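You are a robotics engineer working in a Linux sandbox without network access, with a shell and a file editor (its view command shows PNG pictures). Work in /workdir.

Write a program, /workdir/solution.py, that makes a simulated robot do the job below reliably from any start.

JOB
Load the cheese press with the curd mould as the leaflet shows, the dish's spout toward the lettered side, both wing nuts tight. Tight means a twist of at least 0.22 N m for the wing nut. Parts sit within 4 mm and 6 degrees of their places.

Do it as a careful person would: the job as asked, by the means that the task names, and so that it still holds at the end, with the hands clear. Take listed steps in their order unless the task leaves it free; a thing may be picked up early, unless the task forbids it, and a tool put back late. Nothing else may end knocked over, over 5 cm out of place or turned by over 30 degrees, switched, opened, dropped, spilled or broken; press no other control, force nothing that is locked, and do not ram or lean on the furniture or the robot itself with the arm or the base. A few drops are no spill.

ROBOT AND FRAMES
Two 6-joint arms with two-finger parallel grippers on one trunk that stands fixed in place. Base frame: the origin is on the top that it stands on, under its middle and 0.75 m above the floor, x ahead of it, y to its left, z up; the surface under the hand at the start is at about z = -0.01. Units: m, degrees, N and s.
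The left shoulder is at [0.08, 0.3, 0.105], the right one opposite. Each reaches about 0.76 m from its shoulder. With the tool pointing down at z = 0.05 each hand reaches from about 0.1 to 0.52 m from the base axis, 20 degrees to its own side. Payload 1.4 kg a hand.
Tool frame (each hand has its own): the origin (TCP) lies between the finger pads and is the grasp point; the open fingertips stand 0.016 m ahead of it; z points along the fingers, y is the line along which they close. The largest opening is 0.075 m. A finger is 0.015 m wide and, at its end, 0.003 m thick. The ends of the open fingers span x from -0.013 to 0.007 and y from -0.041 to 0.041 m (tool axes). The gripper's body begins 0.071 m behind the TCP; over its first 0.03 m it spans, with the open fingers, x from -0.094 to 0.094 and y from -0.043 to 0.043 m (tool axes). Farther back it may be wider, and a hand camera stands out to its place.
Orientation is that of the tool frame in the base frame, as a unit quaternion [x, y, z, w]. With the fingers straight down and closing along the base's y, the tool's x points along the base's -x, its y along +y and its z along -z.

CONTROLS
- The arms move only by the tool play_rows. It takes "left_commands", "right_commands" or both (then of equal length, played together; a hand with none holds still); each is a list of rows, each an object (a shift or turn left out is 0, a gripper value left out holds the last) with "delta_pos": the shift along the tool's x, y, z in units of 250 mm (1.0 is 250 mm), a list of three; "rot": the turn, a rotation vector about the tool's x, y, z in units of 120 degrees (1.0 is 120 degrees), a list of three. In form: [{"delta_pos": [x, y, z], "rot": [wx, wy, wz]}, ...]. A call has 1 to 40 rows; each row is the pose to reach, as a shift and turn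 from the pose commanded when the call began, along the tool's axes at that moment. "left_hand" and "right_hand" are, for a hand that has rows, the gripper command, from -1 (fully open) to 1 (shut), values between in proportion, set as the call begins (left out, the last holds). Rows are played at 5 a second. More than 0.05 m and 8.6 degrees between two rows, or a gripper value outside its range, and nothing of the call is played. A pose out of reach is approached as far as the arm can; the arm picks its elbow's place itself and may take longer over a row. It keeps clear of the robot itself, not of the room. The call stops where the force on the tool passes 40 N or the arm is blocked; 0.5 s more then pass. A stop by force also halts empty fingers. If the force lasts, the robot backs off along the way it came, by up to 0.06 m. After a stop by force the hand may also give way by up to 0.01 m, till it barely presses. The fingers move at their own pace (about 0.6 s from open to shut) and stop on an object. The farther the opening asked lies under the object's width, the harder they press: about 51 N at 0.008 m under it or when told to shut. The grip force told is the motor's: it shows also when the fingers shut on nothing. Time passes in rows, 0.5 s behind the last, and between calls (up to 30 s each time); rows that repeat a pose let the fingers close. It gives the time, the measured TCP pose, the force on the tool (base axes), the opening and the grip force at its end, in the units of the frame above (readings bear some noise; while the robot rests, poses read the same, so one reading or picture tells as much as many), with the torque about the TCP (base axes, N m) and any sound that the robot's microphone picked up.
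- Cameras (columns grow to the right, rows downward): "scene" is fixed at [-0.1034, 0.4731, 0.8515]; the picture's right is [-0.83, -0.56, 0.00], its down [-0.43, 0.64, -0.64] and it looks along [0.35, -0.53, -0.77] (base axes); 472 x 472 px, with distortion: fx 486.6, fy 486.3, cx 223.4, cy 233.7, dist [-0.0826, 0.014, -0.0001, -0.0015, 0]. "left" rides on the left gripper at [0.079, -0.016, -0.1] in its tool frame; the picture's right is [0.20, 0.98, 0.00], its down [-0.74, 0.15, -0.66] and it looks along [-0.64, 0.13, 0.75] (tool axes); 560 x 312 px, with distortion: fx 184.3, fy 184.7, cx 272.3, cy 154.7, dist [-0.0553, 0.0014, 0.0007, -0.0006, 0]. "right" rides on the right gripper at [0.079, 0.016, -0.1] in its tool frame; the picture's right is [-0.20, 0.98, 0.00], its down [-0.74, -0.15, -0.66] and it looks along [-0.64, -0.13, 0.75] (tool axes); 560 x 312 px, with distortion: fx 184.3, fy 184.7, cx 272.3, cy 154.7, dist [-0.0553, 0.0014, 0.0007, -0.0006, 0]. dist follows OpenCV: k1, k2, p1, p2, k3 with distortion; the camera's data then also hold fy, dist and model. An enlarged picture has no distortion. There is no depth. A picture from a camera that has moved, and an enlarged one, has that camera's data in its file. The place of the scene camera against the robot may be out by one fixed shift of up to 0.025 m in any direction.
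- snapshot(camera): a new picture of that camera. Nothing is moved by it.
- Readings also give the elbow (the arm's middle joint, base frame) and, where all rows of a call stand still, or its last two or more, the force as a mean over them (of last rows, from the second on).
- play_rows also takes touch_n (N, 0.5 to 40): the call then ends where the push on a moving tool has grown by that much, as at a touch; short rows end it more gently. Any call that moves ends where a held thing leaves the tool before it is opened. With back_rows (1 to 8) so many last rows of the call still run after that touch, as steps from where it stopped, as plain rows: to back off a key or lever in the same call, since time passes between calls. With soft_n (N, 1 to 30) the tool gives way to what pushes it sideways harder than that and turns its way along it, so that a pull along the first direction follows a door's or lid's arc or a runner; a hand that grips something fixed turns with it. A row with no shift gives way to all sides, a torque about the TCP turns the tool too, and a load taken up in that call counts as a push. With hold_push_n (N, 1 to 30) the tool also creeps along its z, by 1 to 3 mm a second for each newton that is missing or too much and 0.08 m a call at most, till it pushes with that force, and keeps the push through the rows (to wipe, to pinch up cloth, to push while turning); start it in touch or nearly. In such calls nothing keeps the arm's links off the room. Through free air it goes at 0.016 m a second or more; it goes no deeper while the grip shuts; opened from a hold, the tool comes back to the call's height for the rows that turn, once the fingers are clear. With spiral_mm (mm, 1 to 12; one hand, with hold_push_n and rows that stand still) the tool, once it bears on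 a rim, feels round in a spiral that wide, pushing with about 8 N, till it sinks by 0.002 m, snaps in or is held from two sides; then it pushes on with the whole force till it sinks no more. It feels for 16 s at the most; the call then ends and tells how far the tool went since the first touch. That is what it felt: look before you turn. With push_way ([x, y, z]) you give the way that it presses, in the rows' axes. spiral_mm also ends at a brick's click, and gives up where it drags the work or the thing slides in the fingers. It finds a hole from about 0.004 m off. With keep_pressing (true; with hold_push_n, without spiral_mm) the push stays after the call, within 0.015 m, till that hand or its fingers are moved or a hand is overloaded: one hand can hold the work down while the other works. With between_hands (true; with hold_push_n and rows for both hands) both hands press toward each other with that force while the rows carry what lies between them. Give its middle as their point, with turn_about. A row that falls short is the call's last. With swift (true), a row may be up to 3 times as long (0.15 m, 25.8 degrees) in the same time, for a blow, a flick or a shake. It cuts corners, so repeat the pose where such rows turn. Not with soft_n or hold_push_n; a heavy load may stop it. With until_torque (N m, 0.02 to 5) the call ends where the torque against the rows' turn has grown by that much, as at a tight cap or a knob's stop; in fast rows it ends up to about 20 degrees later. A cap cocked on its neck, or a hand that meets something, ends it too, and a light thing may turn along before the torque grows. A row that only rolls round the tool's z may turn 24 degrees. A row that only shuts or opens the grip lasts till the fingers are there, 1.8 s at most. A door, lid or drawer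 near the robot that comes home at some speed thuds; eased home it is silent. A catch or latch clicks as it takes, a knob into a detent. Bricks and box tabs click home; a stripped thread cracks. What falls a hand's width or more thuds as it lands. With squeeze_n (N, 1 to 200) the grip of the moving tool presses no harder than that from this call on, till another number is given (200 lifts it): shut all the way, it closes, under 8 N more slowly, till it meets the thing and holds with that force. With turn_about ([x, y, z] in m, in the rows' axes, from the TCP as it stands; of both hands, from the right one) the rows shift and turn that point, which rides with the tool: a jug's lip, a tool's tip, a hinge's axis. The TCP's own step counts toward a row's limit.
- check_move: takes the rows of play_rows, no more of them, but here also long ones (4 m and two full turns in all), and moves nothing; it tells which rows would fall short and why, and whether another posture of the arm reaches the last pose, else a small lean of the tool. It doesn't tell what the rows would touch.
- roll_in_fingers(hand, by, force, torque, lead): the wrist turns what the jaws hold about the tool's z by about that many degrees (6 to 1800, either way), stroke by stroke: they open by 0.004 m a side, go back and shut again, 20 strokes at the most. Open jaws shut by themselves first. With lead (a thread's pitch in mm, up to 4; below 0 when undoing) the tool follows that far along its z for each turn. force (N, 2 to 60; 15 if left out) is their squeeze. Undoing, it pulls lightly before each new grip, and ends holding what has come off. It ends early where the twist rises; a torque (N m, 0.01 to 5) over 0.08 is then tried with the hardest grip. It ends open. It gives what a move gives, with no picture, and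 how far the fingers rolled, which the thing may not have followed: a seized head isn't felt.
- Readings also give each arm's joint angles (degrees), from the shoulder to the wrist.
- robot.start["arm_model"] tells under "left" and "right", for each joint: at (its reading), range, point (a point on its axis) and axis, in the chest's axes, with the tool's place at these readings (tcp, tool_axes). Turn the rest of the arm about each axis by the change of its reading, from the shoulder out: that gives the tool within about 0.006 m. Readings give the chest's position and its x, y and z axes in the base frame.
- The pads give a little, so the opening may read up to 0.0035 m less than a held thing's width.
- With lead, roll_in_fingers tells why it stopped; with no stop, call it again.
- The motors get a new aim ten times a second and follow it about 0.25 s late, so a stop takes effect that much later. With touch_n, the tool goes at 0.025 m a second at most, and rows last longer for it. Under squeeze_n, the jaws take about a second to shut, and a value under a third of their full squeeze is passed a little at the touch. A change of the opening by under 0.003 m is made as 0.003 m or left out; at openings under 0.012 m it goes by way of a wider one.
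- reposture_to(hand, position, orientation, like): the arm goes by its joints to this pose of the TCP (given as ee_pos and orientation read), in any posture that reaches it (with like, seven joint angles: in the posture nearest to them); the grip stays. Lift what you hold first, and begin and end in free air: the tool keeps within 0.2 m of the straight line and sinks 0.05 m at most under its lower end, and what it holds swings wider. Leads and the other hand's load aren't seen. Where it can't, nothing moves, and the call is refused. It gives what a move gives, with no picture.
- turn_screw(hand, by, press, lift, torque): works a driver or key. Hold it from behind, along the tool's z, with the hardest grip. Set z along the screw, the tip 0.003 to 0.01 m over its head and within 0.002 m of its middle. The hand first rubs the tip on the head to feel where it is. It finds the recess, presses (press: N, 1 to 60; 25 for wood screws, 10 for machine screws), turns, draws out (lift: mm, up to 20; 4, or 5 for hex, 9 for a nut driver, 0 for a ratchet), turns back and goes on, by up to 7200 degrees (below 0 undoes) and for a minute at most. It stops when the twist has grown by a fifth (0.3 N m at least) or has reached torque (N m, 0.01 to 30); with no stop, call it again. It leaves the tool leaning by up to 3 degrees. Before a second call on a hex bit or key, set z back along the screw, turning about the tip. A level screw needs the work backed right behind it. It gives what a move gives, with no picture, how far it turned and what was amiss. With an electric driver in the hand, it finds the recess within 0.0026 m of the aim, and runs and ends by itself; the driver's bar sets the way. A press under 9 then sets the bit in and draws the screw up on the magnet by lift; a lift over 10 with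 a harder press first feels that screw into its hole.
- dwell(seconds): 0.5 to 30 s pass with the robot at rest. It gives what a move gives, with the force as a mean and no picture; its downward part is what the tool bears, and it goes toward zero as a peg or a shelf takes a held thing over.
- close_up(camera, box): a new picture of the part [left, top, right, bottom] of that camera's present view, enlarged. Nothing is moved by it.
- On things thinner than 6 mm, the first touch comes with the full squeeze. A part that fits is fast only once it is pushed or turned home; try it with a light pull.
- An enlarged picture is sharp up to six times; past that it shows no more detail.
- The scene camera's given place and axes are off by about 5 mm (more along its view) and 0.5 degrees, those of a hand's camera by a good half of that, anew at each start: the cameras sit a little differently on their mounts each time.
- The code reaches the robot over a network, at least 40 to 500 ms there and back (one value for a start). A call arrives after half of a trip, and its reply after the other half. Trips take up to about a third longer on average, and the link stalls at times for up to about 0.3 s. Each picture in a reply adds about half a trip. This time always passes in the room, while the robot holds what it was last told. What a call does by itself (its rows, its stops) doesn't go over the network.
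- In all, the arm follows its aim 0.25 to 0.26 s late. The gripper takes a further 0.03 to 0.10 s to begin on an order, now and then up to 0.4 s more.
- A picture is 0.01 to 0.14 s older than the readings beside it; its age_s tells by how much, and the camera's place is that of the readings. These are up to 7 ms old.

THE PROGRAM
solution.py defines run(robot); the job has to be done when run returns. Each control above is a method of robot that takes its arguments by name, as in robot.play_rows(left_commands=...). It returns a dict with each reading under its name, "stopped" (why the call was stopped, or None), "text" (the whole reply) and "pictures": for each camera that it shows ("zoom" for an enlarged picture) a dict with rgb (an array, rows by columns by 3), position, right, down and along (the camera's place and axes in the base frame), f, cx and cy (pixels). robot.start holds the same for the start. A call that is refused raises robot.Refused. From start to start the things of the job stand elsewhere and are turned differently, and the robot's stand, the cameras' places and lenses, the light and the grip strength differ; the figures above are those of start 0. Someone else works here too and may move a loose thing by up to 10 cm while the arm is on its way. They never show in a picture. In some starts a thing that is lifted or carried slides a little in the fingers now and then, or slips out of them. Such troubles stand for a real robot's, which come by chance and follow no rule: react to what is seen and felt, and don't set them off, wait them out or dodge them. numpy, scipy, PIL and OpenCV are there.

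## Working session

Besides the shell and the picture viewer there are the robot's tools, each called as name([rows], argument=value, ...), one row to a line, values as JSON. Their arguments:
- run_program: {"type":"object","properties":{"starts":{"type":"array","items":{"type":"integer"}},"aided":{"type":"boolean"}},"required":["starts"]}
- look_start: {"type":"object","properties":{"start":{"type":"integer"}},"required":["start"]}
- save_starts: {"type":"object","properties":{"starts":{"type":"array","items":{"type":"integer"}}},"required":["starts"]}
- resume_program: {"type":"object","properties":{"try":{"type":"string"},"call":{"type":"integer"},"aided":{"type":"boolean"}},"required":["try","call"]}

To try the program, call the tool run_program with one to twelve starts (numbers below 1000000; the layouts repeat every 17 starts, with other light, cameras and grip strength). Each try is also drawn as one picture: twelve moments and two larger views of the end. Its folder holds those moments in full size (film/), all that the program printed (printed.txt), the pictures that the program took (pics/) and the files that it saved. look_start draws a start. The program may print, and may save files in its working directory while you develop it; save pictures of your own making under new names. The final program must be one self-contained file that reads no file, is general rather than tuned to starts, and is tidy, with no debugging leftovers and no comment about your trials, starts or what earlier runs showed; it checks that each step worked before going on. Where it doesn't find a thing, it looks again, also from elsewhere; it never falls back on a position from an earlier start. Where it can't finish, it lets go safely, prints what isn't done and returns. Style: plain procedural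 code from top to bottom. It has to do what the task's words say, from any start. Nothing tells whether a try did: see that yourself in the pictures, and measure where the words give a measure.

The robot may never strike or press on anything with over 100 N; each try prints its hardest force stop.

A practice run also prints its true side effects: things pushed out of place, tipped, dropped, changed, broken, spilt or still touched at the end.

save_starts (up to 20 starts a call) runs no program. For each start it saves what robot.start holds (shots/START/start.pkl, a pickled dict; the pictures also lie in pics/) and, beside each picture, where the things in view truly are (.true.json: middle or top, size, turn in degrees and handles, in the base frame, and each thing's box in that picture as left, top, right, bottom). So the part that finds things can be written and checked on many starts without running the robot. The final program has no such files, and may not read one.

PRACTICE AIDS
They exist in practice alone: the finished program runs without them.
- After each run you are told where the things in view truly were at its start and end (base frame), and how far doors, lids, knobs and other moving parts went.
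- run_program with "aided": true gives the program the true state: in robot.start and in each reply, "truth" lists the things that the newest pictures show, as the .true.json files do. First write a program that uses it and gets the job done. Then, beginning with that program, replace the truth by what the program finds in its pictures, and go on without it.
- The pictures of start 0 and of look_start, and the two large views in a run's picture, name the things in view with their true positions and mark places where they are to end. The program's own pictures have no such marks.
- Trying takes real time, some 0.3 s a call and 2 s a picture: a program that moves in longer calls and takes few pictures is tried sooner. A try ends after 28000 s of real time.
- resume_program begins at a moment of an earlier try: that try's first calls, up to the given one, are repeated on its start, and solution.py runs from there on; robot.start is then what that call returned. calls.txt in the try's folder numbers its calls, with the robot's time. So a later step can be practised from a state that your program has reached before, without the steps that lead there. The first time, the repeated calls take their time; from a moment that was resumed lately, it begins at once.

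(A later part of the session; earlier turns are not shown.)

```bash
cd /workdir && cat src/g_looking.py src/c_vision.py
```

```text
# ---------------------------------------------------------------- looking

CAMERAS = {}


def fingers(opening):
    """The two fingers' edges and bodies in the tool's frame."""
    edges, lumps = [], []
    for s in (1, -1):
        outer = [(0.007, s * (opening / 2 + y), z) for y, z in
                 ((0.0015, 0.014), (0.0042, -0.003), (0.0087, -0.02), (0.0165, -0.038), (0.0229, -0.054))]
        inner = [(x, s * (opening / 2 + y), z) for x, y, z in
                 ((-0.0035, -0.0006, 0.014), (-0.0202, -0.0004, -0.005), (-0.0379, 0.0008, -0.025))]
        for chain, out in ((outer, (0, s, 0)), (inner, (0, -s, 0))):
            edges += [line(p, q, out, light=1, pitch=0.002) for p, q in zip(chain, chain[1:])]
        edges.append(line((0.0045, s * opening / 2, 0.016), (0.0045, s * (opening / 2 + 0.0015), 0.016), (0, 0, 1), light=1))
        lumps.append(np.array([(x, s * (opening / 2 + y), z) for x, y, z in (
            (0.0075, -0.001, 0.0168), (0.0075, 0.003, 0.0168), (-0.0045, -0.001, 0.0168), (-0.0045, 0.003, 0.0168),
            (-0.07, -0.001, -0.058), (0.0075, 0.001, -0.06), (0.0075, 0.024, -0.06), (-0.07, 0.01, -0.058))]))
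    return shape(edges), shape([], lumps=lumps + [corners((-0.1, 0.007), (-0.065, 0.065), (-0.09, -0.058))])


def learn_cameras(start):
    """Keeps the lenses, and finds from the fingers in its picture how each hand camera sits on its mount."""
    for camera, picture in start['pictures'].items():
        CAMERAS[camera] = make_view(picture)
    for hand, arm in ARMS.items():
        view = dict(CAMERAS[hand], T=inv(links(hand, arm['q'])[1]) @ CAMERAS[hand]['T'])
        seen = refine([view], fingers(arm['opening'])[0], np.eye(4), spread_of(0.003, 0.003, 0.3, 0.3), 0.008)[0]
        arm['mount'] = inv(seen) @ view['T']


def screens(beams):
    """Round solids as things that hide what lies behind them."""
    return [(shape([], [(0, 0, 0, radius, 0, height)]), T) for T, a, _, radius, height in beams if a == 0]


def posed(camera, view=None):
    """The view (the camera's whole one if left out) with its place in the world and what covers it."""
    view = dict(view or CAMERAS[camera], camera=camera)
    if camera == 'scene':
        return dict(view, T=CAMERAS['scene']['T'], cover=screens(fixtures() + arm_beams('left') + arm_beams('right')))
    T = tool(camera)
    return dict(view, T=T @ ARMS[camera]['mount'], cover=[(fingers(ARMS[camera]['opening'])[1], T)])


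def snapshot(robot, camera):
    return posed(camera, make_view(note(robot.snapshot(camera=camera))['pictures'][camera]))


def close_up(robot, camera, points, pad=0.0):
    """An enlarged picture of the points and of what lies within pad of them."""
    view = posed(camera)
    size = np.array(view['lab'].shape[1::-1])
    uv = pixel(view, np.vstack([points + pad * k for k in np.vstack([np.eye(3), -np.eye(3)])]))
    low, high = np.clip(uv.min(0) - 3, 0, size), np.clip(uv.max(0) + 3, 0, size)
    half = size / 2 * np.clip(np.max((high - low) / size), 1 / 6, 1)
    middle = np.clip((low + high) / 2, half, size - half)
    box = [int(round(v)) for v in np.r_[middle - half, middle + half]]
    return posed(camera, make_view(note(robot.close_up(camera=camera, box=box))['pictures']['zoom']))


def hiders(*names):
    """The other things, as they may stand in front of these."""
    return [(SHAPES[kind_of(other)], pose_of(other)) for other in THINGS if other not in names]


def covered(cover, eye, points):
    return np.any([hidden(body, carry(inv(T), eye), carry(inv(T), points)) for body, T in cover], 0)


def past_hand(hand, view):
    """A hand camera's enlarged view with the fingers and what they hold blanked out, so that their edges don't mislead."""
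    view, load = posed(hand, view), ARMS[hand]['load']
    cover = view['cover'] + [(SHAPES[kind_of(name)], pose_of(name)) for name in [load] if name]
    h, w = view['lab'].shape[:2]
    cells = (np.dstack(np.meshgrid(np.arange(1.5, w, 4), np.arange(1.5, h, 4))) - view['centre']) / view['f']
    far = carry(view['T'], np.insert(cells.reshape(-1, 2), 2, 1, axis=1))
    blank = covered(cover, view['T'][:3, 3], far).reshape(cells.shape[:2]).astype(np.float32)
    return dict(view, open=cv2.resize(1 - cv2.dilate(blank, None), (w, h)))


def sway(hand, T):
    """How each of the robot's errors would displace a thing at T in the hand's pictures."""
    here = tool(hand)
    return np.stack([gap(T, here @ inv(tool(hand, errors=ERRORS['mean'] + step)) @ T) / 1e-3
                     for step in 1e-3 * np.eye(21)], 1)


def fullest(views, body, T, others=()):
    return max(views, key=lambda view: len(traced(view, body, T, others)[0]))


def best_fit(views, body, T, cov, others=(), turned=(0,), guesses=()):
    """The best fit of the body around T; it is searched for first if it may be far off."""
    span, seeds = 2.5 * np.sqrt(max(cov[0, 0], cov[1, 1])), [T, *guesses]
    if span > 0.005 or len(turned) > 1:
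        seeds += slide(fullest(views, body, T, others), body, T, span, turned, others, 2 + len(turned) // 10)
    fits = [refine(views, body, seed, cov, np.clip(span, 0.003, 0.008), others, T) for seed in seeds]
    return max(fits, key=lambda fit: fit[1])


def adopt(hand, T, fit, info, slack):
    """Shares the step from T to its fit between the robot's errors and the thing; gives the thing's pose."""
    H, P = sway(hand, T), ERRORS['cov']
    seen = inv(tool(hand)) @ fit
    weight = np.linalg.inv(H @ P @ H.T + slack)
    ERRORS['mean'] = ERRORS['mean'] + P @ H.T @ weight @ gap(T, fit)
    ERRORS['cov'] = P - P @ H.T @ (weight - weight @ np.linalg.solve(weight + info, weight)) @ H @ P
    return tool(hand) @ seen


def seeming(hand, T, slack):
    """How far from T a thing may seem to be, if it may truly be off by slack."""
    H = sway(hand, T)
    return H @ ERRORS['cov'] @ H.T + slack


def look_at(robot, camera, name, pad=0.008):
    return close_up(robot, camera, skin(kind_of(name), pose_of(name))[:, :3], pad)


def fit_press(views, cov):
    """Fits the press with the round parts in it, and then its own edges alone, which are known more exactly."""
    T, names = THINGS['press'], ['press'] + PLACED[:4]
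    loaded, others = joined([(SHAPES[name], inv(T) @ upright(THINGS[name])) for name in names]), hiders(*names)
    ends = [dict(loaded, edges=rod_end(y)) for y in RODS]
    guesses = [seed for end in ends for seed in slide(fullest(views[::-1], end, T, others), end, T, 0.01, others=others, keep=1)]
    turned = (-4, 0, 4) if cov[0, 0] + cov[1, 1] > 0.01 ** 2 else (0,)
    fit, share, info = best_fit(views, loaded, T, cov, others, turned, guesses)
    play = spread_of(0.0007, 0.0007, 0.2, 0.2)
    bare = dict(loaded, edges=SHAPES['press']['edges'])
    fit, _, more = refine(views, bare, fit, np.linalg.inv(np.linalg.inv(cov) + info) + play, 0.0015, others)
    return fit, share, more + info @ np.linalg.inv(np.eye(6) + play @ info)


def sight_press(robot, hand, views=()):
    """Corrects the arm's errors by a look at the press; False if it doesn't show."""
    T, slack = THINGS['press'], spread_of(0.0002, 0.0002, 0.1, 0.05)
    cov = seeming(hand, T, slack)
    views = [look_at(robot, hand, 'press', 2 * np.sqrt(cov[0, 0] + cov[1, 1])), *views]
    for _ in range(3):
        cov = seeming(hand, T, slack)
        fit, share, info = fit_press([past_hand(hand, view) for view in views], cov)
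        if share < 0.3:
            return False
        adopt(hand, T, fit, info, slack)
        if np.linalg.norm(gap(T, fit)[:3]) < 0.006:
            break
        loosen(hand, 0.5)
    return True


def vantage(hand, points, distances, avoid):
    """Joint readings, near the present ones but not near those in avoid, from which the hand's camera sees the points."""
    arm, middle = ARMS[hand], points.mean(0)
    aims = [shift(*(-arm['mount'][:3, 3] - d * unit(np.array([-0.42, 0, 1])))) for d in distances]
    T = shift(*middle) @ turns(2, np.arange(0, 360, 15.0))[:, None, None] @ DOWN \
        @ turns(1, np.arange(-10, 46, 10.0))[:, None] @ np.array(aims)
    q = angles(hand, T.reshape(-1, 4, 4))
    q = q[spare(hand, q) > 4]
    if not len(q):
        return None
    T, obstacles = tool(hand, q), solids(hand)
    room = np.minimum(arm_room(hand, q, obstacles), ball_room(T, finger_balls(WIDEST), obstacles))
    eyes = T @ arm['mount']
    slope = unit(eyes[:, :3, 3] - middle)[:, 2]
    cost = np.abs(q - arm['q']).max(1) / 150 + 3 * np.linalg.norm(eyes[:, :3, 3] - middle, axis=1) + 2 * (1 - slope)
    cost += 40 * np.maximum(0.045 - room, 0) + sum(2 * np.exp(-(np.abs(q - a).max(1) / 35) ** 2) for a in avoid)
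    for k in np.argsort(cost)[:12]:
        if room[k] > 0.025 and route(hand, q[k]) is not None:
            return q[k]
    return None


def go_look(robot, hand, points, distances=(0.2, 0.26, 0.32), avoid=()):
    """Takes the hand to where it sees the points; False if there is no such place."""
    park(robot, other_than(hand))
    q = vantage(hand, points, distances, avoid)
    if q is not None:
        travel(robot, hand, q)
    return q is not None


def resting_place(hand):
    """Joint readings with the arm swung aside, where it hides least of the table from the scene camera."""
    arm = ARMS[hand]
    table = corners(np.arange(0.05, 0.55, 0.025), np.arange(-0.65, 0.66, 0.025), [0.02])
    worth = np.exp(-((table[:, 0] - 0.3) / 0.25) ** 2 - (table[:, 1] / 0.6) ** 2)
    options = [leaned(hand, stand() @ shift(*arm['foot']) @ turn(z=swing * arm['side']) @ shift(reach, 0, 0.23) @ DOWN, room=6)
               for swing in (85, 100, 115, 130) for reach in (0.26, 0.3, 0.34)]
    return min(options, key=lambda q: worth @ covered(screens(arm_beams(hand, q)), CAMERAS['scene']['T'][:3, 3], table)
               + 0.01 * abs(q[0]))


# ---------------------------------------------------------------- pictures

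def make_view(picture):
    T = np.eye(4)
    u, _, vt = np.linalg.svd(np.array([picture['right'], picture['down'], picture['along']]).T)
    T[:3, :3], T[:3, 3] = u @ vt, picture['position']
    rgb = np.asarray(picture['rgb'], np.float32) / 255
    lab = cv2.GaussianBlur(cv2.cvtColor(rgb, cv2.COLOR_RGB2LAB), (0, 0), 0.9)
    return dict(T=T, lab=lab, rgb=rgb, f=np.array([picture['f'], picture.get('fy', picture['f'])]),
                centre=np.array([picture['cx'], picture['cy']]), dist=picture.get('dist'), cover=[], open=np.ones((1, 1), np.float32))


def pixel(view, P):
    q = carry(inv(view['T']), P)
    xy = q[..., :2] / np.maximum(q[..., 2:], 1e-3)
    if view['dist'] is not None:
        r2 = np.minimum(np.sum(xy ** 2, -1, keepdims=True), 5.0)
        xy = xy * (1 + view['dist'][0] * r2 + view['dist'][1] * r2 ** 2)
    return xy * view['f'] + view['centre']


def in_picture(view, uv, border=2):
    h, w = view['lab'].shape[:2]
    return np.all((uv >= border) & (uv < (w - 1 - border, h - 1 - border)), axis=-1)


def sample(image, uv):
    uv = np.asarray(uv, np.float32)
    return cv2.remap(image, uv[..., 0], uv[..., 1], cv2.INTER_LINEAR, borderMode=cv2.BORDER_REPLICATE)


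def traced(view, body, T, others=()):
    """The body's visible edge points at pose T: place, pixel, outward normal in the picture, light side."""
    eye = view['T'][:3, 3]
    P, along, out, light = outline(body, carry(inv(T), eye))
    P, along, out = carry(T, P), along @ T[:3, :3].T, out @ T[:3, :3].T
    uv = pixel(view, P)
    shown = in_picture(view, uv, 4)
    if len(P):
        shown &= sample(view['open'], uv[None])[0] > 0.5
    for other, U in list(others) + view['cover']:
        shown &= ~hidden(other, carry(inv(U), eye), carry(inv(U), P))
    way = pixel(view, P + 1e-4 * along) - uv
    normal = unit(way[:, ::-1] * (1, -1))
    normal *= np.sign(np.sum(normal * (pixel(view, P + 1e-4 * out) - uv), 1) + 1e-12)[:, None]
    return P[shown], uv[shown], normal[shown], light[shown]


def edge_profiles(view, uv, normal, light, reach):
    """Across each edge point: where the picture has edges that run the same way, and how clear they are."""
    s = np.arange(-np.ceil(reach) - 1, np.ceil(reach) + 1.1, 1.0)
    spots = uv[:, None] + normal[:, None] * s[:, None]
    side = 1.5 * normal[:, None, ::-1] * (1, -1)
    a, b, c = (sample(view['lab'], spots + k * side) for k in (-1, 0, 1))
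    across = np.gradient(a + b + c, axis=1) / 3
    size = np.linalg.norm(across, axis=2)
    lengthwise = np.linalg.norm(c - a, axis=2) / 3
    clear = size ** 2 / (size ** 2 + 1.5 ** 2 + 3 * lengthwise ** 2) * (0.6 + 0.4 * size / (size + 5))
    clear *= np.where(light[:, None] * across[..., 0] < 0, 0.1, 1.0) * sample(view['open'], spots)
    left, mid, right = size[:, :-2], size[:, 1:-1], size[:, 2:]
    peak = (mid >= left) & (mid > right) & in_picture(view, spots[:, 1:-1], 1)
    where = s[1:-1] + np.clip(0.5 * (right - left) / np.maximum(2 * mid - left - right, 1e-6), -0.5, 0.5)
    return where, clear[:, 1:-1] * peak


def spread_of(across, up, tilt, yaw):
    """The covariance of a pose that may be off by so many m and degrees."""
    return np.diag(np.maximum([across, across, up, tilt, tilt, yaw], 1e-5) ** 2)


def refine(views, body, T, cov, reach=0.006, others=(), anchor=None):
    """Fits the body's edges to the pictures from pose T on; cov tells how far it may be from anchor.

    Gives the pose, the share of its edges that were found, and the information
    that the pictures hold on the pose.
    """
    anchor = T if anchor is None else anchor
    prior = np.linalg.inv(cov)
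    share, info = 0.0, np.zeros((6, 6))
    for width in np.r_[np.geomspace(reach, 0.0008, 5), 0.0004]:
        rows = []
        for view in views:
            P, uv, normal, light = traced(view, body, T, others)
            if len(P) < 4:
                continue
            rate = np.stack([np.sum((pixel(view, P + 1e-4 * e) - uv) * normal, 1) / 1e-4 for e in np.eye(3)], 1)
            J = np.c_[rate, np.radians(np.cross(P - T[:3, 3], rate))]
            spread = np.maximum(0.5 * width * np.linalg.norm(rate, axis=1), 0.8)
            rows.append((J, spread, *edge_profiles(view, uv, normal, light, min(2.5 * spread.max() + 1, 60))))
        if not rows:
            return T, 0.0, np.zeros((6, 6))
        step, offset = np.zeros(6), gap(anchor, T)
        for _ in range(8):
            info, pull, found = np.zeros((6, 6)), np.zeros(6), []
            for J, spread, where, clear in rows:
                miss = where - (J @ step)[:, None]
                vote = clear * np.exp(-0.5 * (miss / spread[:, None]) ** 2)
                total = vote.sum(1)
                weight = total / (total + 0.3) / (3 * spread ** 2)
                info += J.T @ (J * weight[:, None])
                pull += J.T @ (weight * np.sum(vote * miss, 1) / (total + 1e-9))
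                found.append(np.max(clear * np.exp(-0.5 * (miss / (spread[:, None] + 0.4)) ** 4), 1))
            step += np.linalg.solve(info + prior, pull - prior @ (offset + step))
        T, share = nudged(T, step), float(np.mean(np.concatenate(found)))
    return T, share, info


def agreement(view, body, T, others=(), within=0.001):
    """The share of the body's edges that the picture shows within so much of pose T."""
    _, uv, normal, light = traced(view, body, T, others)
    if len(uv) < 4:
        return 0.0
    reach = max(1.2, within * view['f'][0] / np.linalg.norm(T[:3, 3] - view['T'][:3, 3]))
    where, clear = edge_profiles(view, uv, normal, light, 1.5 * reach)
    return float(np.sum(np.max(clear * np.exp(-0.5 * (where / reach) ** 2), 1)) / (len(uv) + 5))


def slide(view, body, T, span, turned=(0,), others=(), keep=3):
    """The best few poses for the body's edges within span of T, shifted level and turned about the vertical."""
    scale = view['f'][0] / np.linalg.norm(T[:3, 3] - view['T'][:3, 3])
    pitch = max(span / 14, 1.2 / scale)
    lab = cv2.GaussianBlur(view['lab'], (0, 0), max(0.5, 0.25 * pitch * scale))
    field = cv2.GaussianBlur(edge_field(lab), (0, 0), 0.5 * pitch * scale)
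    n = int(np.ceil(span / pitch))
    grid = np.stack(np.meshgrid(*[np.arange(-n, n + 1) * pitch] * 2, [0.0]), -1).reshape(-1, 3)
    boundless = dict(view, lab=np.empty((10 ** 5, 10 ** 5, 0)), centre=view['centre'] + 5e4, open=np.ones((1, 1), np.float32))
    tried = []
    for angle in turned:
        U = nudged(T, np.r_[0, 0, 0, 0, 0, angle])
        P, _, normal, light = traced(boundless, body, U, others)
        if len(P) < 8:
            continue
        P, normal = P[::len(P) // 150 + 1], normal[::len(P) // 150 + 1]
        uv = pixel(view, P + grid[:, None])
        double = np.c_[normal[:, 0] ** 2 - normal[:, 1] ** 2, 2 * normal[:, 0] * normal[:, 1]]
        score = np.mean(np.sum(sample(field, uv) * double, 2) * in_picture(view, uv) * sample(view['open'], uv), 1)
        tried += [(score[k], np.r_[grid[k], 0, 0, angle]) for k in np.argsort(-score)[:40]]
    best = []
    for _, step in sorted(tried, key=lambda t: -t[0]):
        if all(np.linalg.norm(step[:2] - b[:2]) > 2.5 * pitch or abs(step[5] - b[5]) > 12 for b in best):
            best.append(step)
            if len(best) == keep:
                break
    return [nudged(T, step) for step in best]


def edge_field(lab):
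    """Thin edges as vectors of twice their direction's angle, so that either light side counts alike."""
    gx, gy = (cv2.Sobel(lab, cv2.CV_32F, *k, scale=0.125) for k in ((1, 0), (0, 1)))
    field = np.dstack([np.sum(gx * gx - gy * gy, 2), np.sum(2 * gx * gy, 2)])
    power = np.sum(gx * gx + gy * gy, 2)
    return field / (power + cv2.GaussianBlur(power, (0, 0), 3) + 1.0)[..., None]


def plan_view(view, z, pitch):
    """The picture as seen from straight above, true for things at height z, and each cell's place."""
    X, Y = np.meshgrid(np.arange(-0.15, 0.80, pitch), np.arange(-0.92, 0.92, pitch))
    P = np.dstack([X, Y, np.full_like(X, z)])
    uv = pixel(view, P)
    seen = in_picture(view, uv) & (carry(inv(view['T']), P)[..., 2] > 0.03)
    scale = view['f'][0] / abs(view['T'][2, 3] - z)
    return sample(cv2.GaussianBlur(view['lab'], (0, 0), max(0.3, 0.25 * pitch * scale)), uv), seen, P


def redness(lab):
    return 100 * (lab[..., 1] + lab[..., 2] / 2) / (lab[..., 0] + 16)


def likeness(kind, lab):
    """From 0 to 1, how well colours suit the part's top."""
    L, a, b = lab[..., 0], lab[..., 1], lab[..., 2]
    chroma = np.hypot(a, b)
    if kind == 'follower':
        return np.clip((-b - 10) / 12, 0, 1)
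    if standing(kind) == 'nut':
        return np.clip((b - 16) / 16, 0, 1) * np.clip((b - a) / 12, 0, 1)
    if kind in ('dish', 'mould'):
        return np.clip((L - 25) / 25, 0, 1) * np.clip((38 - chroma) / 14, 0, 1) * np.clip((b + 25) / 10, 0, 1)
    if kind == 'block-lying':
        return np.clip((redness(lab) - 20) / 20, 0, 1)
    if standing(kind) == 'block':
        return np.clip((a + b + 4) / 10, 0, 1)
    return np.clip((a + b - 2) / 12, 0, 1) * np.clip((L - 15) / 15, 0, 1)


# The height of each part's clearest level outline, and the turns that are searched.
OUTLINES = dict(press=(0.030, range(-90, 90, 4)), dish=(0.020, [0]), mould=(0.080, [0]), follower=(0.008, [0]),
                block=(0.050, [0]), bar=(0.018, range(-90, 90, 3)), nut=(0.011, [0]))
OUTLINES['block-lying'] = (0.024, [0])


def sightings(view, kind, count, near=None):
    """The likeliest poses of a part anywhere on the table, best first; those near a given place count for more."""
    z, turned = OUTLINES[kind]
    pitch = 0.002 if kind in ('nut', 'block') else 0.003
    lab, seen, P = plan_view(view, z, pitch)
    colour = likeness(kind, lab).astype(np.float32)
    if kind in ('nut', 'block-lying'):
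        tint, cells = (lab[..., 2] + 30 * colour, 17) if kind == 'nut' else (redness(lab), 35)
        tint = np.where(seen, tint, 0).astype(np.float32)
        best = cv2.GaussianBlur(cv2.morphologyEx(tint, cv2.MORPH_TOPHAT, np.ones((cells, cells), np.uint8)), (0, 0), cells / 5)
        angle = np.zeros_like(best)
    else:
        field = cv2.GaussianBlur(edge_field(lab) * seen[..., None], (0, 0), 0.8).astype(np.float32)
        e = SHAPES[kind]['edges']
        e = e[(np.abs(e[:, 2] - z) < 0.0045) & (e[:, 5] == 0)]
        if kind == 'dish':
            e = e[np.hypot(e[:, 0], e[:, 1]) < 0.059]
        n = int(np.hypot(e[:, 0], e[:, 1]).max() / pitch) + 2
        best, angle = np.zeros(seen.shape, np.float32), np.zeros(seen.shape)
        for a in turned:
            R = turn(z=a)
            cells = np.round(carry(R, e[:, :3]) / pitch).astype(int) + n
            across = 2 * (np.arctan2(e[:, 4], e[:, 3]) + np.radians(a + 90))
            score = 0
            for k, part in enumerate((np.cos(across), np.sin(across))):
                kernel = np.zeros((2 * n + 1, 2 * n + 1), np.float32)
                np.add.at(kernel, (cells[:, 1], cells[:, 0]), part / len(e))
                score = score + cv2.filter2D(field[..., k], -1, kernel, borderType=cv2.BORDER_CONSTANT)
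            angle[score > best] = a
            best = np.maximum(best, score)
        best = best * (0.2 + 0.8 * cv2.blur(colour, (9, 9)))
    best = best * seen * (np.hypot(P[..., 0] - 0.06, np.abs(P[..., 1]) - 0.3) < 0.70)
    if near is not None:
        best = best * (0.3 + np.exp(-np.sum((P - near) ** 2, 2) / 0.25 ** 2))
    found = []
    for _ in range(count):
        k = np.unravel_index(np.argmax(best), best.shape)
        if best[k] <= 0:
            break
        found.append(shift(*P[k][:2]) @ turn(z=angle[k]))
        best[np.linalg.norm(P - P[k], axis=2) < 0.035] = 0
    return found
```

```bash
cd /workdir && cat dev/trace.py dev/e9.py tools/ev_bias.py tools/b.sh tools/build.sh tools/brief.sh; grep -n "SEAT" src/b_shapes.py src/i_choosing.py | head; ls runs | tail -14
```

```text
import functools,copy
DEPTH=[0]
def tr(name,show):
    f=globals()[name]
    @functools.wraps(f)
    def w(*a,**k):
        DEPTH[0]+=1
        try: r=f(*a,**k)
        finally: DEPTH[0]-=1
        try:
            s=show(r,*a,**k)
            if s is not None: log(' '*DEPTH[0]+name,s)
        except Exception: log('trace',name,traceback.format_exc())
        return r
    globals()[name]=w
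def pose(T): return '%s y%.1f t%.1f'%(mm(T[:3,3]),yaw_of(T),tilt_of(T))
def _pic(r,robot,camera,*a,**k):
    r['n']=len(VIEWS);keep(camera,r,fits=[]);return None
tr('close_up',_pic);tr('snapshot',_pic)
def _fit(r,views,name,T,cov,*a,**k):
    for v in views: VIEWS[v['n']]['fits'].append((name,T,cov,r[0],r[1],v['T']))
    return '#%s %s share %.2f step %s'%(','.join(str(v['n']) for v in views),name,r[1],mm(gap(T,r[0])))
tr('fit_part',_fit)
tr('fit_press',lambda r,views,cov:_fit(r,views,'press',THINGS['press'],cov))
CALLS=[0]
def _note(r,reply):
    CALLS[0]+=1
    if reply.get('stopped'): return 'STOP %s | %s'%(reply['stopped'],reply['text'][:300].replace('\n',' '))
    for k in reply:
        if 'sound' in k and reply[k]: return 'SOUND %s'%reply[k]
tr('note',_note)
def F(h): return 'F%s'%np.round(NOW[h+'_contact_force'])
tr('settle',lambda r,robot,h,T,*a,**k:'%s off %.1f %s'%(h,r*1e3,mm(gap(T,tool(h)))))
tr('glide',lambda r,robot,h,T,*a,**k:'%s %s miss %s %s'%(h,r,mm(gap(T,tool(h))),F(h)))
tr('ease',lambda r,robot,h,q,free=True,**k:None if free else '%s miss %s %s'%(h,mm(gap(tool(h,q),tool(h))),F(h)))
tr('travel',lambda r,robot,h,q,*a,**k:'%s q%s miss %s'%(h,q.round(0),mm(gap(tool(h,q),tool(h)))))
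tr('jaws',lambda r,robot,h,o,*a,**k:'%s %.3f -> %.4f %.0fN call %d'%(h,o,ARMS[h]['opening'],NOW[h+'_grip_force'],CALLS[0]))
tr('check_hold',lambda r,robot,h,*a,**k:'%s part %s'%(r,pose(inv(THINGS['press'])@tool(h)@ARMS[h]['hold'])))
tr('observe',lambda r,h,n,*a,**k:'%s %s %s'%(n,r,pose(inv(THINGS['press'])@THINGS[n])))
tr('recognise',lambda r,v,n,T:'%s %s %s'%(v['camera'],n,[(k,pose(THINGS[k])) for k in THINGS if standing(k)==n]))
tr('raised',lambda r,n:'%s %.1f %s'%(n,r[0],r[1] is not None and pose(r[1])))
tr('bore_shows',lambda r,*a:'%s'%r)
tr('sight_press',lambda r,robot,h,*a:'%s %s'%(r,ERRORS['mean'][ARMS[h]['offsets']].round(1)))
tr('best_grip',lambda r,n,*a,**k:'%s %.1f %s b%.0f o%.0f'%(n,r[0],r[1],np.degrees(np.arcsin(r[2][2,0])),r[3]*1e3))
tr('take',lambda r,robot,n,*a:'%s %s'%(n,r))
tr('sink',lambda r,robot,h,seat,d:'%s lifted %.1f of %.0f'%(r,1e3*lifted(h,seat),1e3*d))
tr('stir',lambda r,robot,h,T,rad:'%s %s'%(mm(gap(T,pose_of(ARMS[h]['load']))),F(h)))
tr('shows_seated',lambda r,robot,h,n:'%s %s %s'%(n,r,[t for t in truths() if n in t[0]]))
tr('stopover',lambda r,n:'%s %.1f %s'%(n,r[0],r[1] is not None and pose(r[1])))
tr('forget',lambda r,n:n)
tr('lookout',lambda r,h,T:'%s'%mm(gap(T,tool(h,r)@ARMS[h]['hold'])))
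def _init(self,*a): log('TROUBLE',*a);Exception.__init__(self,*a)
Trouble.__init__=_init
tr('steady',lambda r,robot,h,a:ARMS[h]['halt'])
def checkpoint(tag):
    log('CHECKPOINT',tag,'call',CALLS[0]-1)
    pickle.dump(dict(ARMS=ARMS,ERRORS=ERRORS,THINGS=THINGS,CAMERAS={k:dict(v,lab=v['lab'][...,:0],rgb=None) for k,v in CAMERAS.items()},PLACED=PLACED),open('state_%s.pkl'%tag.replace(' ','_'),'wb'))
def resume(robot,path):
    S=pickle.load(open(path,'rb'))
    for k,v in S.items(): globals()[k].extend(v) if k=='PLACED' else globals()[k].update(v)
    note(robot.start)
def truths():
    return [(t['name'],t['centre'],t['yaw']) for t in NOW.get('truth') or []]
tr('bring',lambda r,robot,n,*a:checkpoint(n))
tr('tighten',lambda r,robot:'ALL DONE')
_run=run
def run(robot):
    try: _run(robot);snapshot(robot,'scene')
    except Exception: log(traceback.format_exc())
    save()
import sys,time,re;sys.path.insert(0,'/workdir/tools')
from dbg import *
g=load_src();globals().update({k:v for k,v in g.items() if k not in('mm',)})
kind=sys.argv[1]
for r in sys.argv[2:]:
  for r in sorted(glob.glob('/workdir/runs/'+r)):
    V=pickle.load(open(r+'/views.pkl','rb'));out=[]
    nuts=[t['centre'] for t in V[-1]['truth'] if 'nut' in t['name']];dish=[t for t in V[-1]['truth'] if 'dish' in t['name']]
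    if len(nuts)!=2 or nuts[0][2]<.1: continue
    c=np.mean(nuts,0);P=shift(c[0],c[1],dish[0]['centre'][2]-.01-.0285)@turn(z=yaw_of(V[-1]['things']['press']))
    for n,d in enumerate(V[:-1]):
        h=d['tag']
        if h!='scene' and d['arms'][h]['load']==kind and any(f[0]=='press' for f in d['fits']):
            t=[t for t in d['truth'] if KIND.get(t['name'])==kind];f=[f for f in d['fits'] if f[0]==kind];p=[f for f in d['fits'] if f[0]=='press'][-1]
            if t and f:
                E=inv(inv(p[5])@p[3])@inv(f[-1][5])@f[-1][3]
                e=carry(E,(.015*(kind=='dish'),0,height_of(kind)/2))-carry(inv(P),t[0]['centre'])
                if E[2,3]<seat_of.__globals__['SEAT'][kind][1]+SEAT[kind][2]+.008: out.append('#%d%s y%.1f'%(n,mm(e),wrap(2*(yaw_of(P@E)-t[0]['yaw']+90))/2))
    print(r[-11:],' '.join(out[-int(5 if '*' not in sys.argv[2] else 1):] if '*' in sys.argv[2] else out))
#!/bin/sh
cd /workdir; tools/build.sh src/z_run.py dev/log.py dev/trace.py dev/nlib.py ${1:-dev/e9.py}
#!/bin/sh
# build.sh [dev files]: src without its run part, plus the dev files; without arguments the final program
cd /workdir
if [ $# -eq 0 ]; then cat src/*.py > solution.py; else cat src/[a-y]_*.py "$@" > solution.py; fi
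python3 -m pyflakes solution.py 2>/dev/null | head; python3 -c "import ast;ast.parse(open('solution.py').read())"
#!/bin/sh
# brief.sh run-number [pattern]
for d in /workdir/runs/$1_*; do echo "== $(basename $d)"; grep -E "${2:-best_grip|take |sink|stir|seated|stopover|lost|STOP|SOUND|steady|CHECK|Error|Trouble}" $d/log.txt | uniq | cut -c1-${3:-130}; done
src/i_choosing.py:5:SEAT = dict(dish=('press', 0.0285, 0.0055), mould=('dish', 0.0025, 0.005), follower=('mould', 0.054, 0.026),
src/i_choosing.py:40:    support, height, _ = SEAT[kind]
src/i_choosing.py:76:    rise, skip = (SEAT[kind][2] + 0.006, ['mould']) if seated else (0.03, [])
031_start6
031_start9
032_start1
032_start18
032_start19
032_start20
032_start21
032_start22
032_start26
032_start29
032_start3
032_start31
032_start33
032_start5
```

```bash
cd /workdir && cat src/i_choosing.py src/h_finding.py; cat dev/log.py; cat tools/dbg.py
```

```text
# ---------------------------------------------------------------- choosing a grip

TIP = 0.016
# What a part goes on, how high above that one's foot, and how far it slides down into or over it.
SEAT = dict(dish=('press', 0.0285, 0.0055), mould=('dish', 0.0025, 0.005), follower=('mould', 0.054, 0.026),
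            block=('follower', 0.008, 0.020), bar=('press', 0.143, 0.027), nut=('press', ROD_TOP, 0.0))
ANY_TURN = np.arange(0, 360, 10.0)
ALIKE = dict(dish=[0.0], mould=ANY_TURN, follower=ANY_TURN, block=ANY_TURN, bar=[0.0, 180.0], nut=[0.0, 180.0])
# Where the fingertips take a part (they close along y), how far open they come, and how poor a choice that is.
TAKEN = dict(
    dish=[(turn(z=a) @ shift(0.0571, 0, 0.009) @ turn(z=flip) @ shift(-0.005), 0.016, 0)
          for a in range(35, 330, 10) for flip in (90, -90)],
    mould=[(shift(0.0412, 0, 0.062) @ turn(z=flip) @ shift(-0.005), 0.02, 0) for flip in (90, -90)],
    follower=[(shift(z=0.0115), 0.038, 0)],
    block=[(shift(z=0.028), 0.07, 0)],
    bar=[(shift(0, y, 0.004) @ turn(z=90), 0.06, (y / 0.04) ** 2) for y in (-0.03, -0.015, 0, 0.015, 0.03)],
    nut=[(shift(z=0.004) @ turn(z=a), 0.036 + abs(a) / 2000, (a / 15) ** 2) for a in (-12, 0, 12)]
    + [(shift(z=0.007) @ turn(z=90), 0.06, 3.0)])
TAKEN.update({kind: [(shift(z=z) @ turn(z=a), opening, 0) for a in range(0, 360, step)] for kind, z, opening, step in
              (('block-lying', 0.012, 0.07, 90), ('block-upturned', 0.02, 0.07, 180),
               ('nut-lying', 0.0005, 0.06, 180), ('nut-upturned', 0.003, 0.06, 180))})
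ALIKE.update({kind: [0.0] for kind in FALLEN})


def leaning(degrees):
    """The tool over its fingertips, leaning about the closing line where the pads bear."""
    return shift(z=0.005) @ DOWN @ turns(1, degrees) @ shift(z=0.005 - TIP)


def grips(kind):
    """The tool's poses in the part's frame, leaning about the closing line; their openings; their poorness."""
    found = [(place @ leaning(lean), opening, poor + (lean / 25) ** 2)
             for place, opening, poor in TAKEN[kind] for lean in range(-45, 36, 5)]
    return [np.array(column) for column in zip(*found)]


def seat_of(name):
    """Where the part is to end. The lettered side of the press is its -x side."""
    kind = kind_of(name)
    support, height, _ = SEAT[kind]
    T = (upright(THINGS[support]) if support in PLACED + ['press'] else seat_of(support)) @ shift(z=height)
    if kind == 'nut':
        return T @ shift(y=RODS[PARTS.index(name) - 5])
    if kind in ('mould', 'follower'):
        return shift(*np.clip(THINGS['press'][:2, 3] - T[:2, 3], -0.0008, 0.0008)) @ T
    return T @ turn(z=180) if kind == 'dish' else T


def strain(hand, name, tools, opening, rise, skip=()):
    """How awkward each of the tool poses is for holding the part, there and up to rise above."""
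    arm = ARMS[hand]
    q = angles(hand, np.array([shift(z=z) @ tools for z in (0, rise / 2, rise)]))
    over = np.maximum(q[..., 3] - arm['range'][1, 3] + 3, 0)
    loose = spare(hand, q - over[..., None] * np.eye(6)[3]).min(0)
    tipped = over.max(0) / (6 if name == 'bar' and skip else 1.5)
    able = (loose > 1.5) & (tipped < 3) & (np.abs(tools[..., 2, 1]) < 0.5)
    q = q[:, able]
    room = np.minimum(arm_room(hand, q, solids(skip=[name])),
                      ball_room(tool(hand, q), finger_balls(opening), solids(skip=[name, 'table', *skip])) + 0.006)
    result = np.full(loose.shape, np.inf)
    result[able] = 4 * np.exp(-loose[able] / 4) + tipped[able] ** 2 + 12 * np.exp(-room.min(0, initial=1) / 0.007) \
        + (np.linalg.norm(tools[able][:, :2, 3] - arm['foot'], axis=1) / 0.55) ** 4 \
        + sum(4 * np.exp(-(np.abs(q[0] - bad).max(1) / 12) ** 2) for bad in arm['shunned'])
    return result


def over_swing(found, half):
    """From the strains at ANY_TURN (rows), the worst in a swing by half to either side of each."""
    return np.max([np.roll(found, k, 0) for k in range(-half // 10, half // 10 + 1)], 0)


def strains(hand, name, T, turned, seated=False):
    """The strain for each of the part's turns at T (rows) and each grip (columns)."""
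    kind = kind_of(name)
    G, openings, _ = grips(kind)
    rise, skip = (SEAT[kind][2] + 0.006, ['mould']) if seated else (0.03, [])
    found = strain(hand, name, T @ turns(2, turned)[:, None] @ G, openings.max(), rise, skip)
    return over_swing(found, 40) if kind == 'nut' and seated else found


def best_grip(name, goal, turned, seated, hands=HANDS):
    """The least strain to take the part and set it at goal, and the hand, its tool's pose in the part and its opening."""
    kind, found = kind_of(name), []
    G, openings, poor = grips(kind)
    for hand in hands:
        taking = strains(hand, name, THINGS[name], ALIKE[kind])
        total = taking + strains(hand, name, goal, turned, seated).min(0) + poor
        m, n = np.unravel_index(np.argmin(total), total.shape)
        found.append((total[m, n], hand, turn(z=ALIKE[kind][m]) @ G[n], openings[n]))
    return min(found, key=lambda choice: choice[0])


def end_turns(name):
    return ANY_TURN if kind_of(name) == 'nut' else ALIKE[kind_of(name)]


def free_spots(name):
    """Clear places on the table, those first that lie on the part's way to the press."""
    spots = corners(np.arange(0.15, 0.46, 0.06), np.arange(-0.54, 0.55, 0.06), [0])
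    obstacles = solids(skip=[name, 'table']) + [(THINGS['press'], 0.11, 0.03, 0, 0.03)]
    spots = spots[distance(spots + 0.01 * UP, obstacles) > 0.05]
    way = np.linalg.norm(spots - THINGS[name][:3, 3], axis=1) + np.linalg.norm(spots - THINGS['press'][:3, 3], axis=1)
    return spots[np.argsort(way)[:30]]


def raised(name):
    """A pose on the table, turned so far that the fallen part drops onto its foot from it, and the strain of that.

    If no grip allows that where it lies, the pose is one that merely lies better.
    """
    kind, best = kind_of(name), (np.inf, None)
    G, openings, poor = grips(kind)
    for hand in HANDS:
        taking = strains(hand, name, THINGS[name], [0.0]) + poor
        for spot, angle in product(free_spots(name)[:12], (0, 65, 70, 75, 80)):
            T = turn(y=-angle)
            poses = shift(*spot - skin(kind, T)[:, 2].min() * UP) @ turns(2, np.arange(0, 360, 20.0)) @ T
            total = (strain(hand, name, poses[:, None] @ G, openings[0], 0.03) + taking).min(1) + min(80 - angle, 35) / 4
            if total.min() < best[0]:
                best = total.min(), poses[np.argmin(total)]
    return best


def stopover(name):
    """A free place on the table where the part can be set down and taken anew for its seat, and the strain of that."""
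    kind, best = kind_of(name), (np.inf, None)
    poor, turned = grips(kind)[2], np.arange(0, 360, 15.0) if kind not in ROUND else ANY_TURN
    first = [strains(hand, name, THINGS[name], ALIKE[kind]).min(0) + poor for hand in HANDS]
    last = [strains(hand, name, seat_of(name), end_turns(name), True).min(0) + poor for hand in HANDS]
    obstacles = solids(skip=[name, 'table'])
    for spot in free_spots(name):
        poses = shift(*spot) @ turns(2, turned)
        there = [strains(hand, name, shift(*spot), turned) for hand in HANDS]
        legs = [np.min([(strained + end).min(1) for strained, end in zip(there, ends)], 0) for ends in (first, last)]
        if kind != 'dish':
            legs = [np.minimum(leg, np.roll(leg, len(turned) // 2)) if kind not in ROUND else np.full_like(leg, leg.min()) for leg in legs]
        total = legs[0] + legs[1] + 12 * np.exp(-ball_room(poses, skin(kind, np.eye(4)), obstacles) / 0.01)
        if total.min() < best[0]:
            best = total.min(), poses[np.argmin(total)]
    return best
# ---------------------------------------------------------------- finding things

LAST_SEEN = {}
ROUND = ('mould', 'follower', 'block', 'block-upturned')
SEARCHED = {'bar': (-3, 0, 3), 'nut': range(0, 180, 15), 'nut-lying': range(0, 360, 6), 'nut-upturned': range(0, 180, 15),
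            'block-lying': range(0, 180, 15)}
SURE = dict(dish=0.4, mould=0.5, follower=0.5, block=0.45, bar=0.68, nut=0.45)  # least share of edges found
SURE.update({'block-lying': 0.48, 'block-upturned': 0.45, 'nut-lying': 0.38, 'nut-upturned': 0.45})


def spout_shows(views, T):
    spout = dict(SHAPES['dish'], edges=np.vstack(SPOUT))
    return max(agreement(view, spout, T, hiders('dish')) for view in views) > 0.3


def bore_shows(view, name, T):
    """Whether a block at pose T has the bore in its foot; None if that end can't be seen."""
    bore = shape([ring(0.012, 0, light=1, n=32)])
    if unit(view['T'][:3, 3] - T[:3, 3]) @ T[:3, 2] > -0.2 or len(traced(view, bore, T, hiders(name))[0]) < 20:
        return None
    return agreement(view, bore, T, hiders(name)) > 0.35


def fit_part(views, name, T, cov, anew=False, guesses=()):
    """Fits a part near T. Wings, spout and bore are searched for all round; with anew, a bar's ends along it."""
    kind, others = kind_of(name), hiders(name)
    body = SHAPES[kind]
    turned = SEARCHED.get(kind, (0,)) if anew else (0,)
    guesses = [*guesses] + [T @ turn(z=a) for a in (12, -12) if standing(kind) == 'nut']
    fit = best_fit(views, body, T, cov, others, turned, guesses)
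    if kind == 'nut':
        telling, steps = np.vstack(wing_edges()), turns(2, np.arange(-90, 90, 4.0))
    elif kind == 'dish' and not spout_shows(views, fit[0]):
        telling, steps = np.vstack(SPOUT), turns(2, np.arange(0, 360, 1.5))
    elif kind == 'bar' and anew:
        telling, steps = body['edges'][np.abs(body['edges'][:, 3]) > 0.5], [shift(y=y) for y in np.arange(-0.1, 0.1, 0.0015)]
    elif kind == 'block-lying' and T[2, 3] < 0.01:
        ends = [bore_shows(views[0], name, fit[0] @ turn(z=a) @ FALLEN[kind]) for a in (0, 180)]
        return fit[0] @ turn(z=180 * (ends[0] is False or ends[1] is True)), *fit[1:]
    else:
        return fit
    step = max(steps, key=lambda step: agreement(views[0], dict(body, edges=telling), fit[0] @ step, others))
    other = refine(views, body, fit[0] @ step, cov, 0.003, others, T @ step)
    return other if (spout_shows(views, other[0]) if kind == 'dish' else other[1] > fit[1]) else fit


def convincing(views, name, T, share, ease_by=0.0, showing=0.0):
    """Whether enough of the part's edges show, were found and have its colour."""
    kind = kind_of(name)
    view = fullest(views, SHAPES[kind], T, hiders(name))
    _, uv, normal, _ = traced(view, SHAPES[kind], T, hiders(name))
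    whole = len(outline(SHAPES[kind], carry(inv(T), view['T'][:3, 3]))[0])
    if len(uv) < max(showing * whole, 0.15 * len(SHAPES[kind]['edges'])) or share < SURE[kind] - ease_by:
        return False
    return likeness(kind, sample(view['lab'], (uv - 2 * normal)[None])).mean() > 0.35


def vacant(kind, T):
    """Whether no known thing stands where the middle of a part at T would be."""
    return distance(carry(T, [(0, 0, height_of(kind) / 2)]), solids(skip=['table']))[0] > 0.005


def recognise(view, name, T):
    """Fits the part around T, standing and fallen over; keeps the pose that fits best, if one does."""
    fits = []
    for guise in [name] + [name + way for way in ('-lying', '-upturned') if kind_of(name + way) in SEARCHED]:
        cov = spread_of(0.008 if guise == 'block-lying' else 0.005, 0.003, 0.3, 0 if guise in ROUND else 90)
        cov = cov if view['camera'] == 'scene' else seeming(view['camera'], T, cov)
        fit, share, _ = fit_part([view], guise, T, cov, anew=True)
        if convincing([view], guise, fit, share, showing=0.35):
            fits.append((share, guise, fit))
    if fits:
        _, guise, fit = max(fits, key=lambda fit: fit[0])
        if vacant(kind_of(guise), upright(fit, 0)):
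            THINGS[guise] = upright(fit, 0)


def seek(robot, camera, rolled_too):
    """Searches the camera's whole picture for the parts that aren't known, and looks closely at the likeliest places."""
    view = snapshot(robot, camera)
    for name, kind in [(name, kind_of(name)) for name in missing()] + [('block', 'block-lying')] * rolled_too:
        top, pad = [(0, 0, OUTLINES[kind][0])], dict(bar=0.05, dish=0.03).get(kind, 0.02)
        places = [T for T in (sightings(view, kind, 20, LAST_SEEN.get(name)) if name in missing() else [])
                  if vacant(kind, T) and not covered(hiders(), view['T'][:3, 3], carry(T, top))[0]]
        for T in places[:3]:
            if name in missing():
                recognise(close_up(robot, camera, skin(kind, T)[:, :3], pad), name, T)


def find_press(robot):
    """Finds the press, which sets the table's height in the scene camera's frame, and the leaflet behind it."""
    view = snapshot(robot, 'scene')
    for T in sightings(view, 'press', 4):
        close = close_up(robot, 'scene', skin('press', T)[:, :3], 0.02)
        fit, share, _ = best_fit([close], SHAPES['press'], T, spread_of(0.008, 0.014, 0.3, 3), turned=(-2, 0, 2))
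        if share > 0.45:
            CAMERAS['scene']['T'] = shift(z=-fit[2, 3]) @ CAMERAS['scene']['T']
            THINGS['press'] = upright(fit, 0)
            find_leaflet(posed('scene', view))
            return True
    return False


def find_leaflet(view):
    body, behind = SHAPES['leaflet'], shift(0.24) @ THINGS['press']
    fits = [refine([view], body, seed, spread_of(0.02, 0.004, 1, 4), 0.02)
            for seed in slide(view, body, behind, 0.2, range(-20, 21, 4), keep=6)]
    fit, share, _ = max(fits, key=lambda fit: fit[1], default=(None, 0, None))
    if share > 0.5:
        THINGS['leaflet'] = upright(fit, 0)


def bearings_taken(robot, hand):
    """Has the hand look at the press once from above, so that it knows its own errors roughly."""
    arm, tried = ARMS[hand], []
    while not arm['sighted'] and go_look(robot, hand, skin('press', THINGS['press'])[:, :3], (0.26, 0.32, 0.4, 0.5), tried):
        tried.append(arm['q'])
        arm['sighted'] = sight_press(robot, hand) or len(tried) == 3
    arm['sighted'] = True


def forget(name):
    LAST_SEEN[standing(name)] = pose_of(name)[:3, 3] * (1, 1, 0)
    del THINGS[name]


def missing():
    return [name for name in PARTS if name not in map(standing, THINGS)]


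def look_around(robot, rolled_too):
    """Looks for the parts that aren't known: by the scene camera, then by the hands' cameras from place after place."""
    seek(robot, 'scene', rolled_too)
    close = HANDS[int(CAMERAS['scene']['T'][1, 3] < 0)]
    stops = [(hand, np.array([x, y * ARMS[hand]['side'], 0]))
             for x, y in ((0.2, 0.12), (0.3, 0.4), (0.45, 0.12), (0.1, 0.55), (0.06, 0.12), (0.4, 0.62))
             for hand in sorted(HANDS, key=lambda hand: hand != close)]
    near = [LAST_SEEN[name] + step for name in missing() if name in LAST_SEEN
            for step in ((0, 0, 0), (-0.07, 0.06, 0), (-0.07, -0.06, 0), (0.08, 0, 0))]
    for hand, spot in [(HANDS[int(spot[1] < 0)], spot) for spot in near] + stops:
        if not missing():
            return
        bearings_taken(robot, hand)
        jaws(robot, hand, WIDEST)
        there = go_look(robot, hand, spot[None], (0.27, 0.32))
        for camera in ('scene', hand):
            if there and missing():
                seek(robot, camera, rolled_too)


def find(robot):
    """Makes sure that the place of every part is known."""
    for rolled_too in ('block' in LAST_SEEN, True):
        if missing():
            look_around(robot, rolled_too)
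    if missing():
        raise Trouble(f'the {missing()[0]} is nowhere to be seen')


def survey(robot):
    """Lifts the arms out of the way and finds the press and all parts."""
    for hand, arm in ARMS.items():
        drive(robot, hand, [leaned(hand, shift(z=z) @ tool(hand)) for z in (0.03, 0.06, 0.09, 0.12)], 1.3)
    for hand, arm in ARMS.items():
        arm['rest'] = resting_place(hand)
        park(robot, hand)
    for hand in HANDS + (None,):
        if find_press(robot):
            return find(robot)
        if hand:
            travel(robot, hand, ARMS[hand]['rest'] * (0.2, 1, 1, 1, 1, 1))
    raise Trouble('the press is nowhere to be seen')


import pickle,time,traceback
np.set_printoptions(precision=4,suppress=True,linewidth=200)
LOGF=open('log.txt','w')
def log(*a): print('[%6.1f]'%NOW.get('time',0),*a,file=LOGF,flush=True)
def mm(g): return (np.asarray(g)*[1e3,1e3,1e3,1,1,1][:len(g)]).round(1)
VIEWS=[]
def keep(tag,view,**more):
    VIEWS.append(dict(more,tag=tag,n=NPIC[0],view={k:v for k,v in view.items() if k not in('lab','rgb')},rgb=cv2.imencode('.jpg',(view['rgb']*255).round().astype(np.uint8),[cv2.IMWRITE_JPEG_QUALITY,94])[1],things=dict(THINGS),errors=dict(ERRORS),arms=pickle.loads(pickle.dumps(ARMS)),truth=NOW.get('truth')))
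NPIC=[0]
def save(): pickle.dump(VIEWS,open('views.pkl','wb'))
import json,pickle,glob,sys
def load_src(*names):
    g={}
    for p in sorted(glob.glob('/workdir/src/*.py')):
        if not names or p.split('/')[-1][0] in names: exec(compile(open(p).read(),p,'exec'),g)
    return g
import numpy as np,cv2
np.set_printoptions(precision=4,suppress=True,linewidth=160)
def picture(p):
    c=json.load(open(p.replace('.png','.json')));c['rgb']=cv2.imread(p)[...,::-1].copy();return c
def draw(g,view,items,s=1,gain=1.0,others=()):
    im=np.clip(view['rgb'][...,::-1]*255*gain,0,255).astype(np.uint8)
    im=cv2.resize(im,None,fx=s,fy=s,interpolation=cv2.INTER_CUBIC)
    cols=[(0,0,255),(0,255,0),(255,255,0),(255,0,255),(0,255,255),(255,128,0),(0,128,255),(255,255,255)]
    for k,(b,T) in enumerate(items):
        b=g['SHAPES'][b] if isinstance(b,str) else b
        for p in (g['traced'](view,b,T,others)[1]+.5)*s-.5:
            x,y=int(round(p[0])),int(round(p[1]));im[y:y+(2 if s>1 else 1),x:x+2]=cols[k%8]
    return im
def sheet(ims,path,cols=3,labels=None):
    h=max(i.shape[0] for i in ims);w=max(i.shape[1] for i in ims);M=np.zeros((h*((len(ims)+cols-1)//cols),w*cols,3),np.uint8)
    for k,i in enumerate(ims):
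        y,x=k//cols*h,k%cols*w;M[y:y+i.shape[0],x:x+i.shape[1]]=i
        if labels: cv2.putText(M,str(labels[k]),(x+3,y+14),0,.45,(0,255,255),1)
    cv2.imwrite(path,M)
def truth(s):
    T={}
    for c in('scene','left','right'):
        for t in json.load(open(f'/workdir/shots/{s%17}/pics/000_{c}.true.json'))['things']: T[(t['name'],tuple(t['centre']))]=t
    return list(T.values())

def plot(series,title='',size=(320,260)):
    W,H=size;im=np.full((H,W,3),255,np.uint8)
    X=np.concatenate([s[0] for s in series]);Y=np.concatenate([s[1] for s in series])
    lo=np.array([X.min(),Y.min()]);hi=np.array([X.max(),Y.max()])+1e-9
    f=lambda x,y:(int(36+(x-lo[0])/(hi[0]-lo[0])*(W-44)),int(H-18-(y-lo[1])/(hi[1]-lo[1])*(H-34)))
    for a in(0,1):
        st=10**np.floor(np.log10((hi[a]-lo[a])/2));st*=2 if (hi[a]-lo[a])/st>10 else 1
        for v in np.arange(np.ceil(lo[a]/st),hi[a]/st)*st:
            p,q=(f(v,lo[1]),f(v,hi[1])) if a==0 else (f(lo[0],v),f(hi[0],v))
            cv2.line(im,p,q,(150,150,150) if abs(v)<1e-9 else (225,225,225));cv2.putText(im,'%g'%round(v,5),(p[0]-8,H-4) if a==0 else (1,p[1]+3),0,.32,(0,0,0))
    cols=[(0,0,220),(0,150,0),(220,0,0),(200,0,200),(0,150,200),(0,0,0)]
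    for k,s in enumerate(series):
        P=[f(x,y) for x,y in zip(s[0],s[1])]
        for p in P: cv2.circle(im,p,2,cols[k%6],-1)
        if len(s)>2: cv2.polylines(im,[np.array(P)],False,cols[k%6])
    cv2.putText(im,title,(40,11),0,.4,(0,0,0));return im

def views(path,only=None):
    V=pickle.load(open(path if path.endswith('pkl') else path+'/views.pkl','rb'))
    for k,d in enumerate(V):
        if only is not None and k not in only: continue
        v=d['view'];im=d.pop('rgb')
        if im.ndim<3: im=cv2.imdecode(im,1)
        v.setdefault('open',np.ones((1,1),np.float32))
        v['rgb']=im.astype(np.float32)/255
        v['lab']=cv2.GaussianBlur(cv2.cvtColor(v['rgb'],cv2.COLOR_RGB2LAB),(0,0),0.9)
    return V
def restore(g,d):
    g['THINGS'].clear();g['THINGS'].update(d['things']);g['ERRORS'].update(d['errors']);g['ARMS'].update(d['arms'])
KIND={'whey dish':'dish','curd mould':'mould','follower plate':'follower','pressure block':'block','press bar':'bar','wing nut':'nut','cheese press leaflet':'leaflet'}
EXTRA={12:[dict(name='wing nut',centre=[.055,.079,.006],yaw=-120)],16:[dict(name='wing nut',centre=[.261,-.151,.009],yaw=7)]}
def true_poses(g,s):
    out=[]
    for t in truth(s)+EXTRA.get(s%17,[]):
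        k=KIND[t['name']];T=g['shift'](*t['centre'][:2])@g['turn'](z=t['yaw']-(90 if k in('dish','bar') else 0))
        if k=='dish': T=T@g['shift'](-.015)
        out.append((k,T))
    return out
def mm(g): return (np.asarray(g)*[1e3,1e3,1e3,1,1,1][:len(g)]).round(1)
def survey_run(s): return '/workdir/runs/%s_start%d'%('010' if s<9 else '011',s)
```

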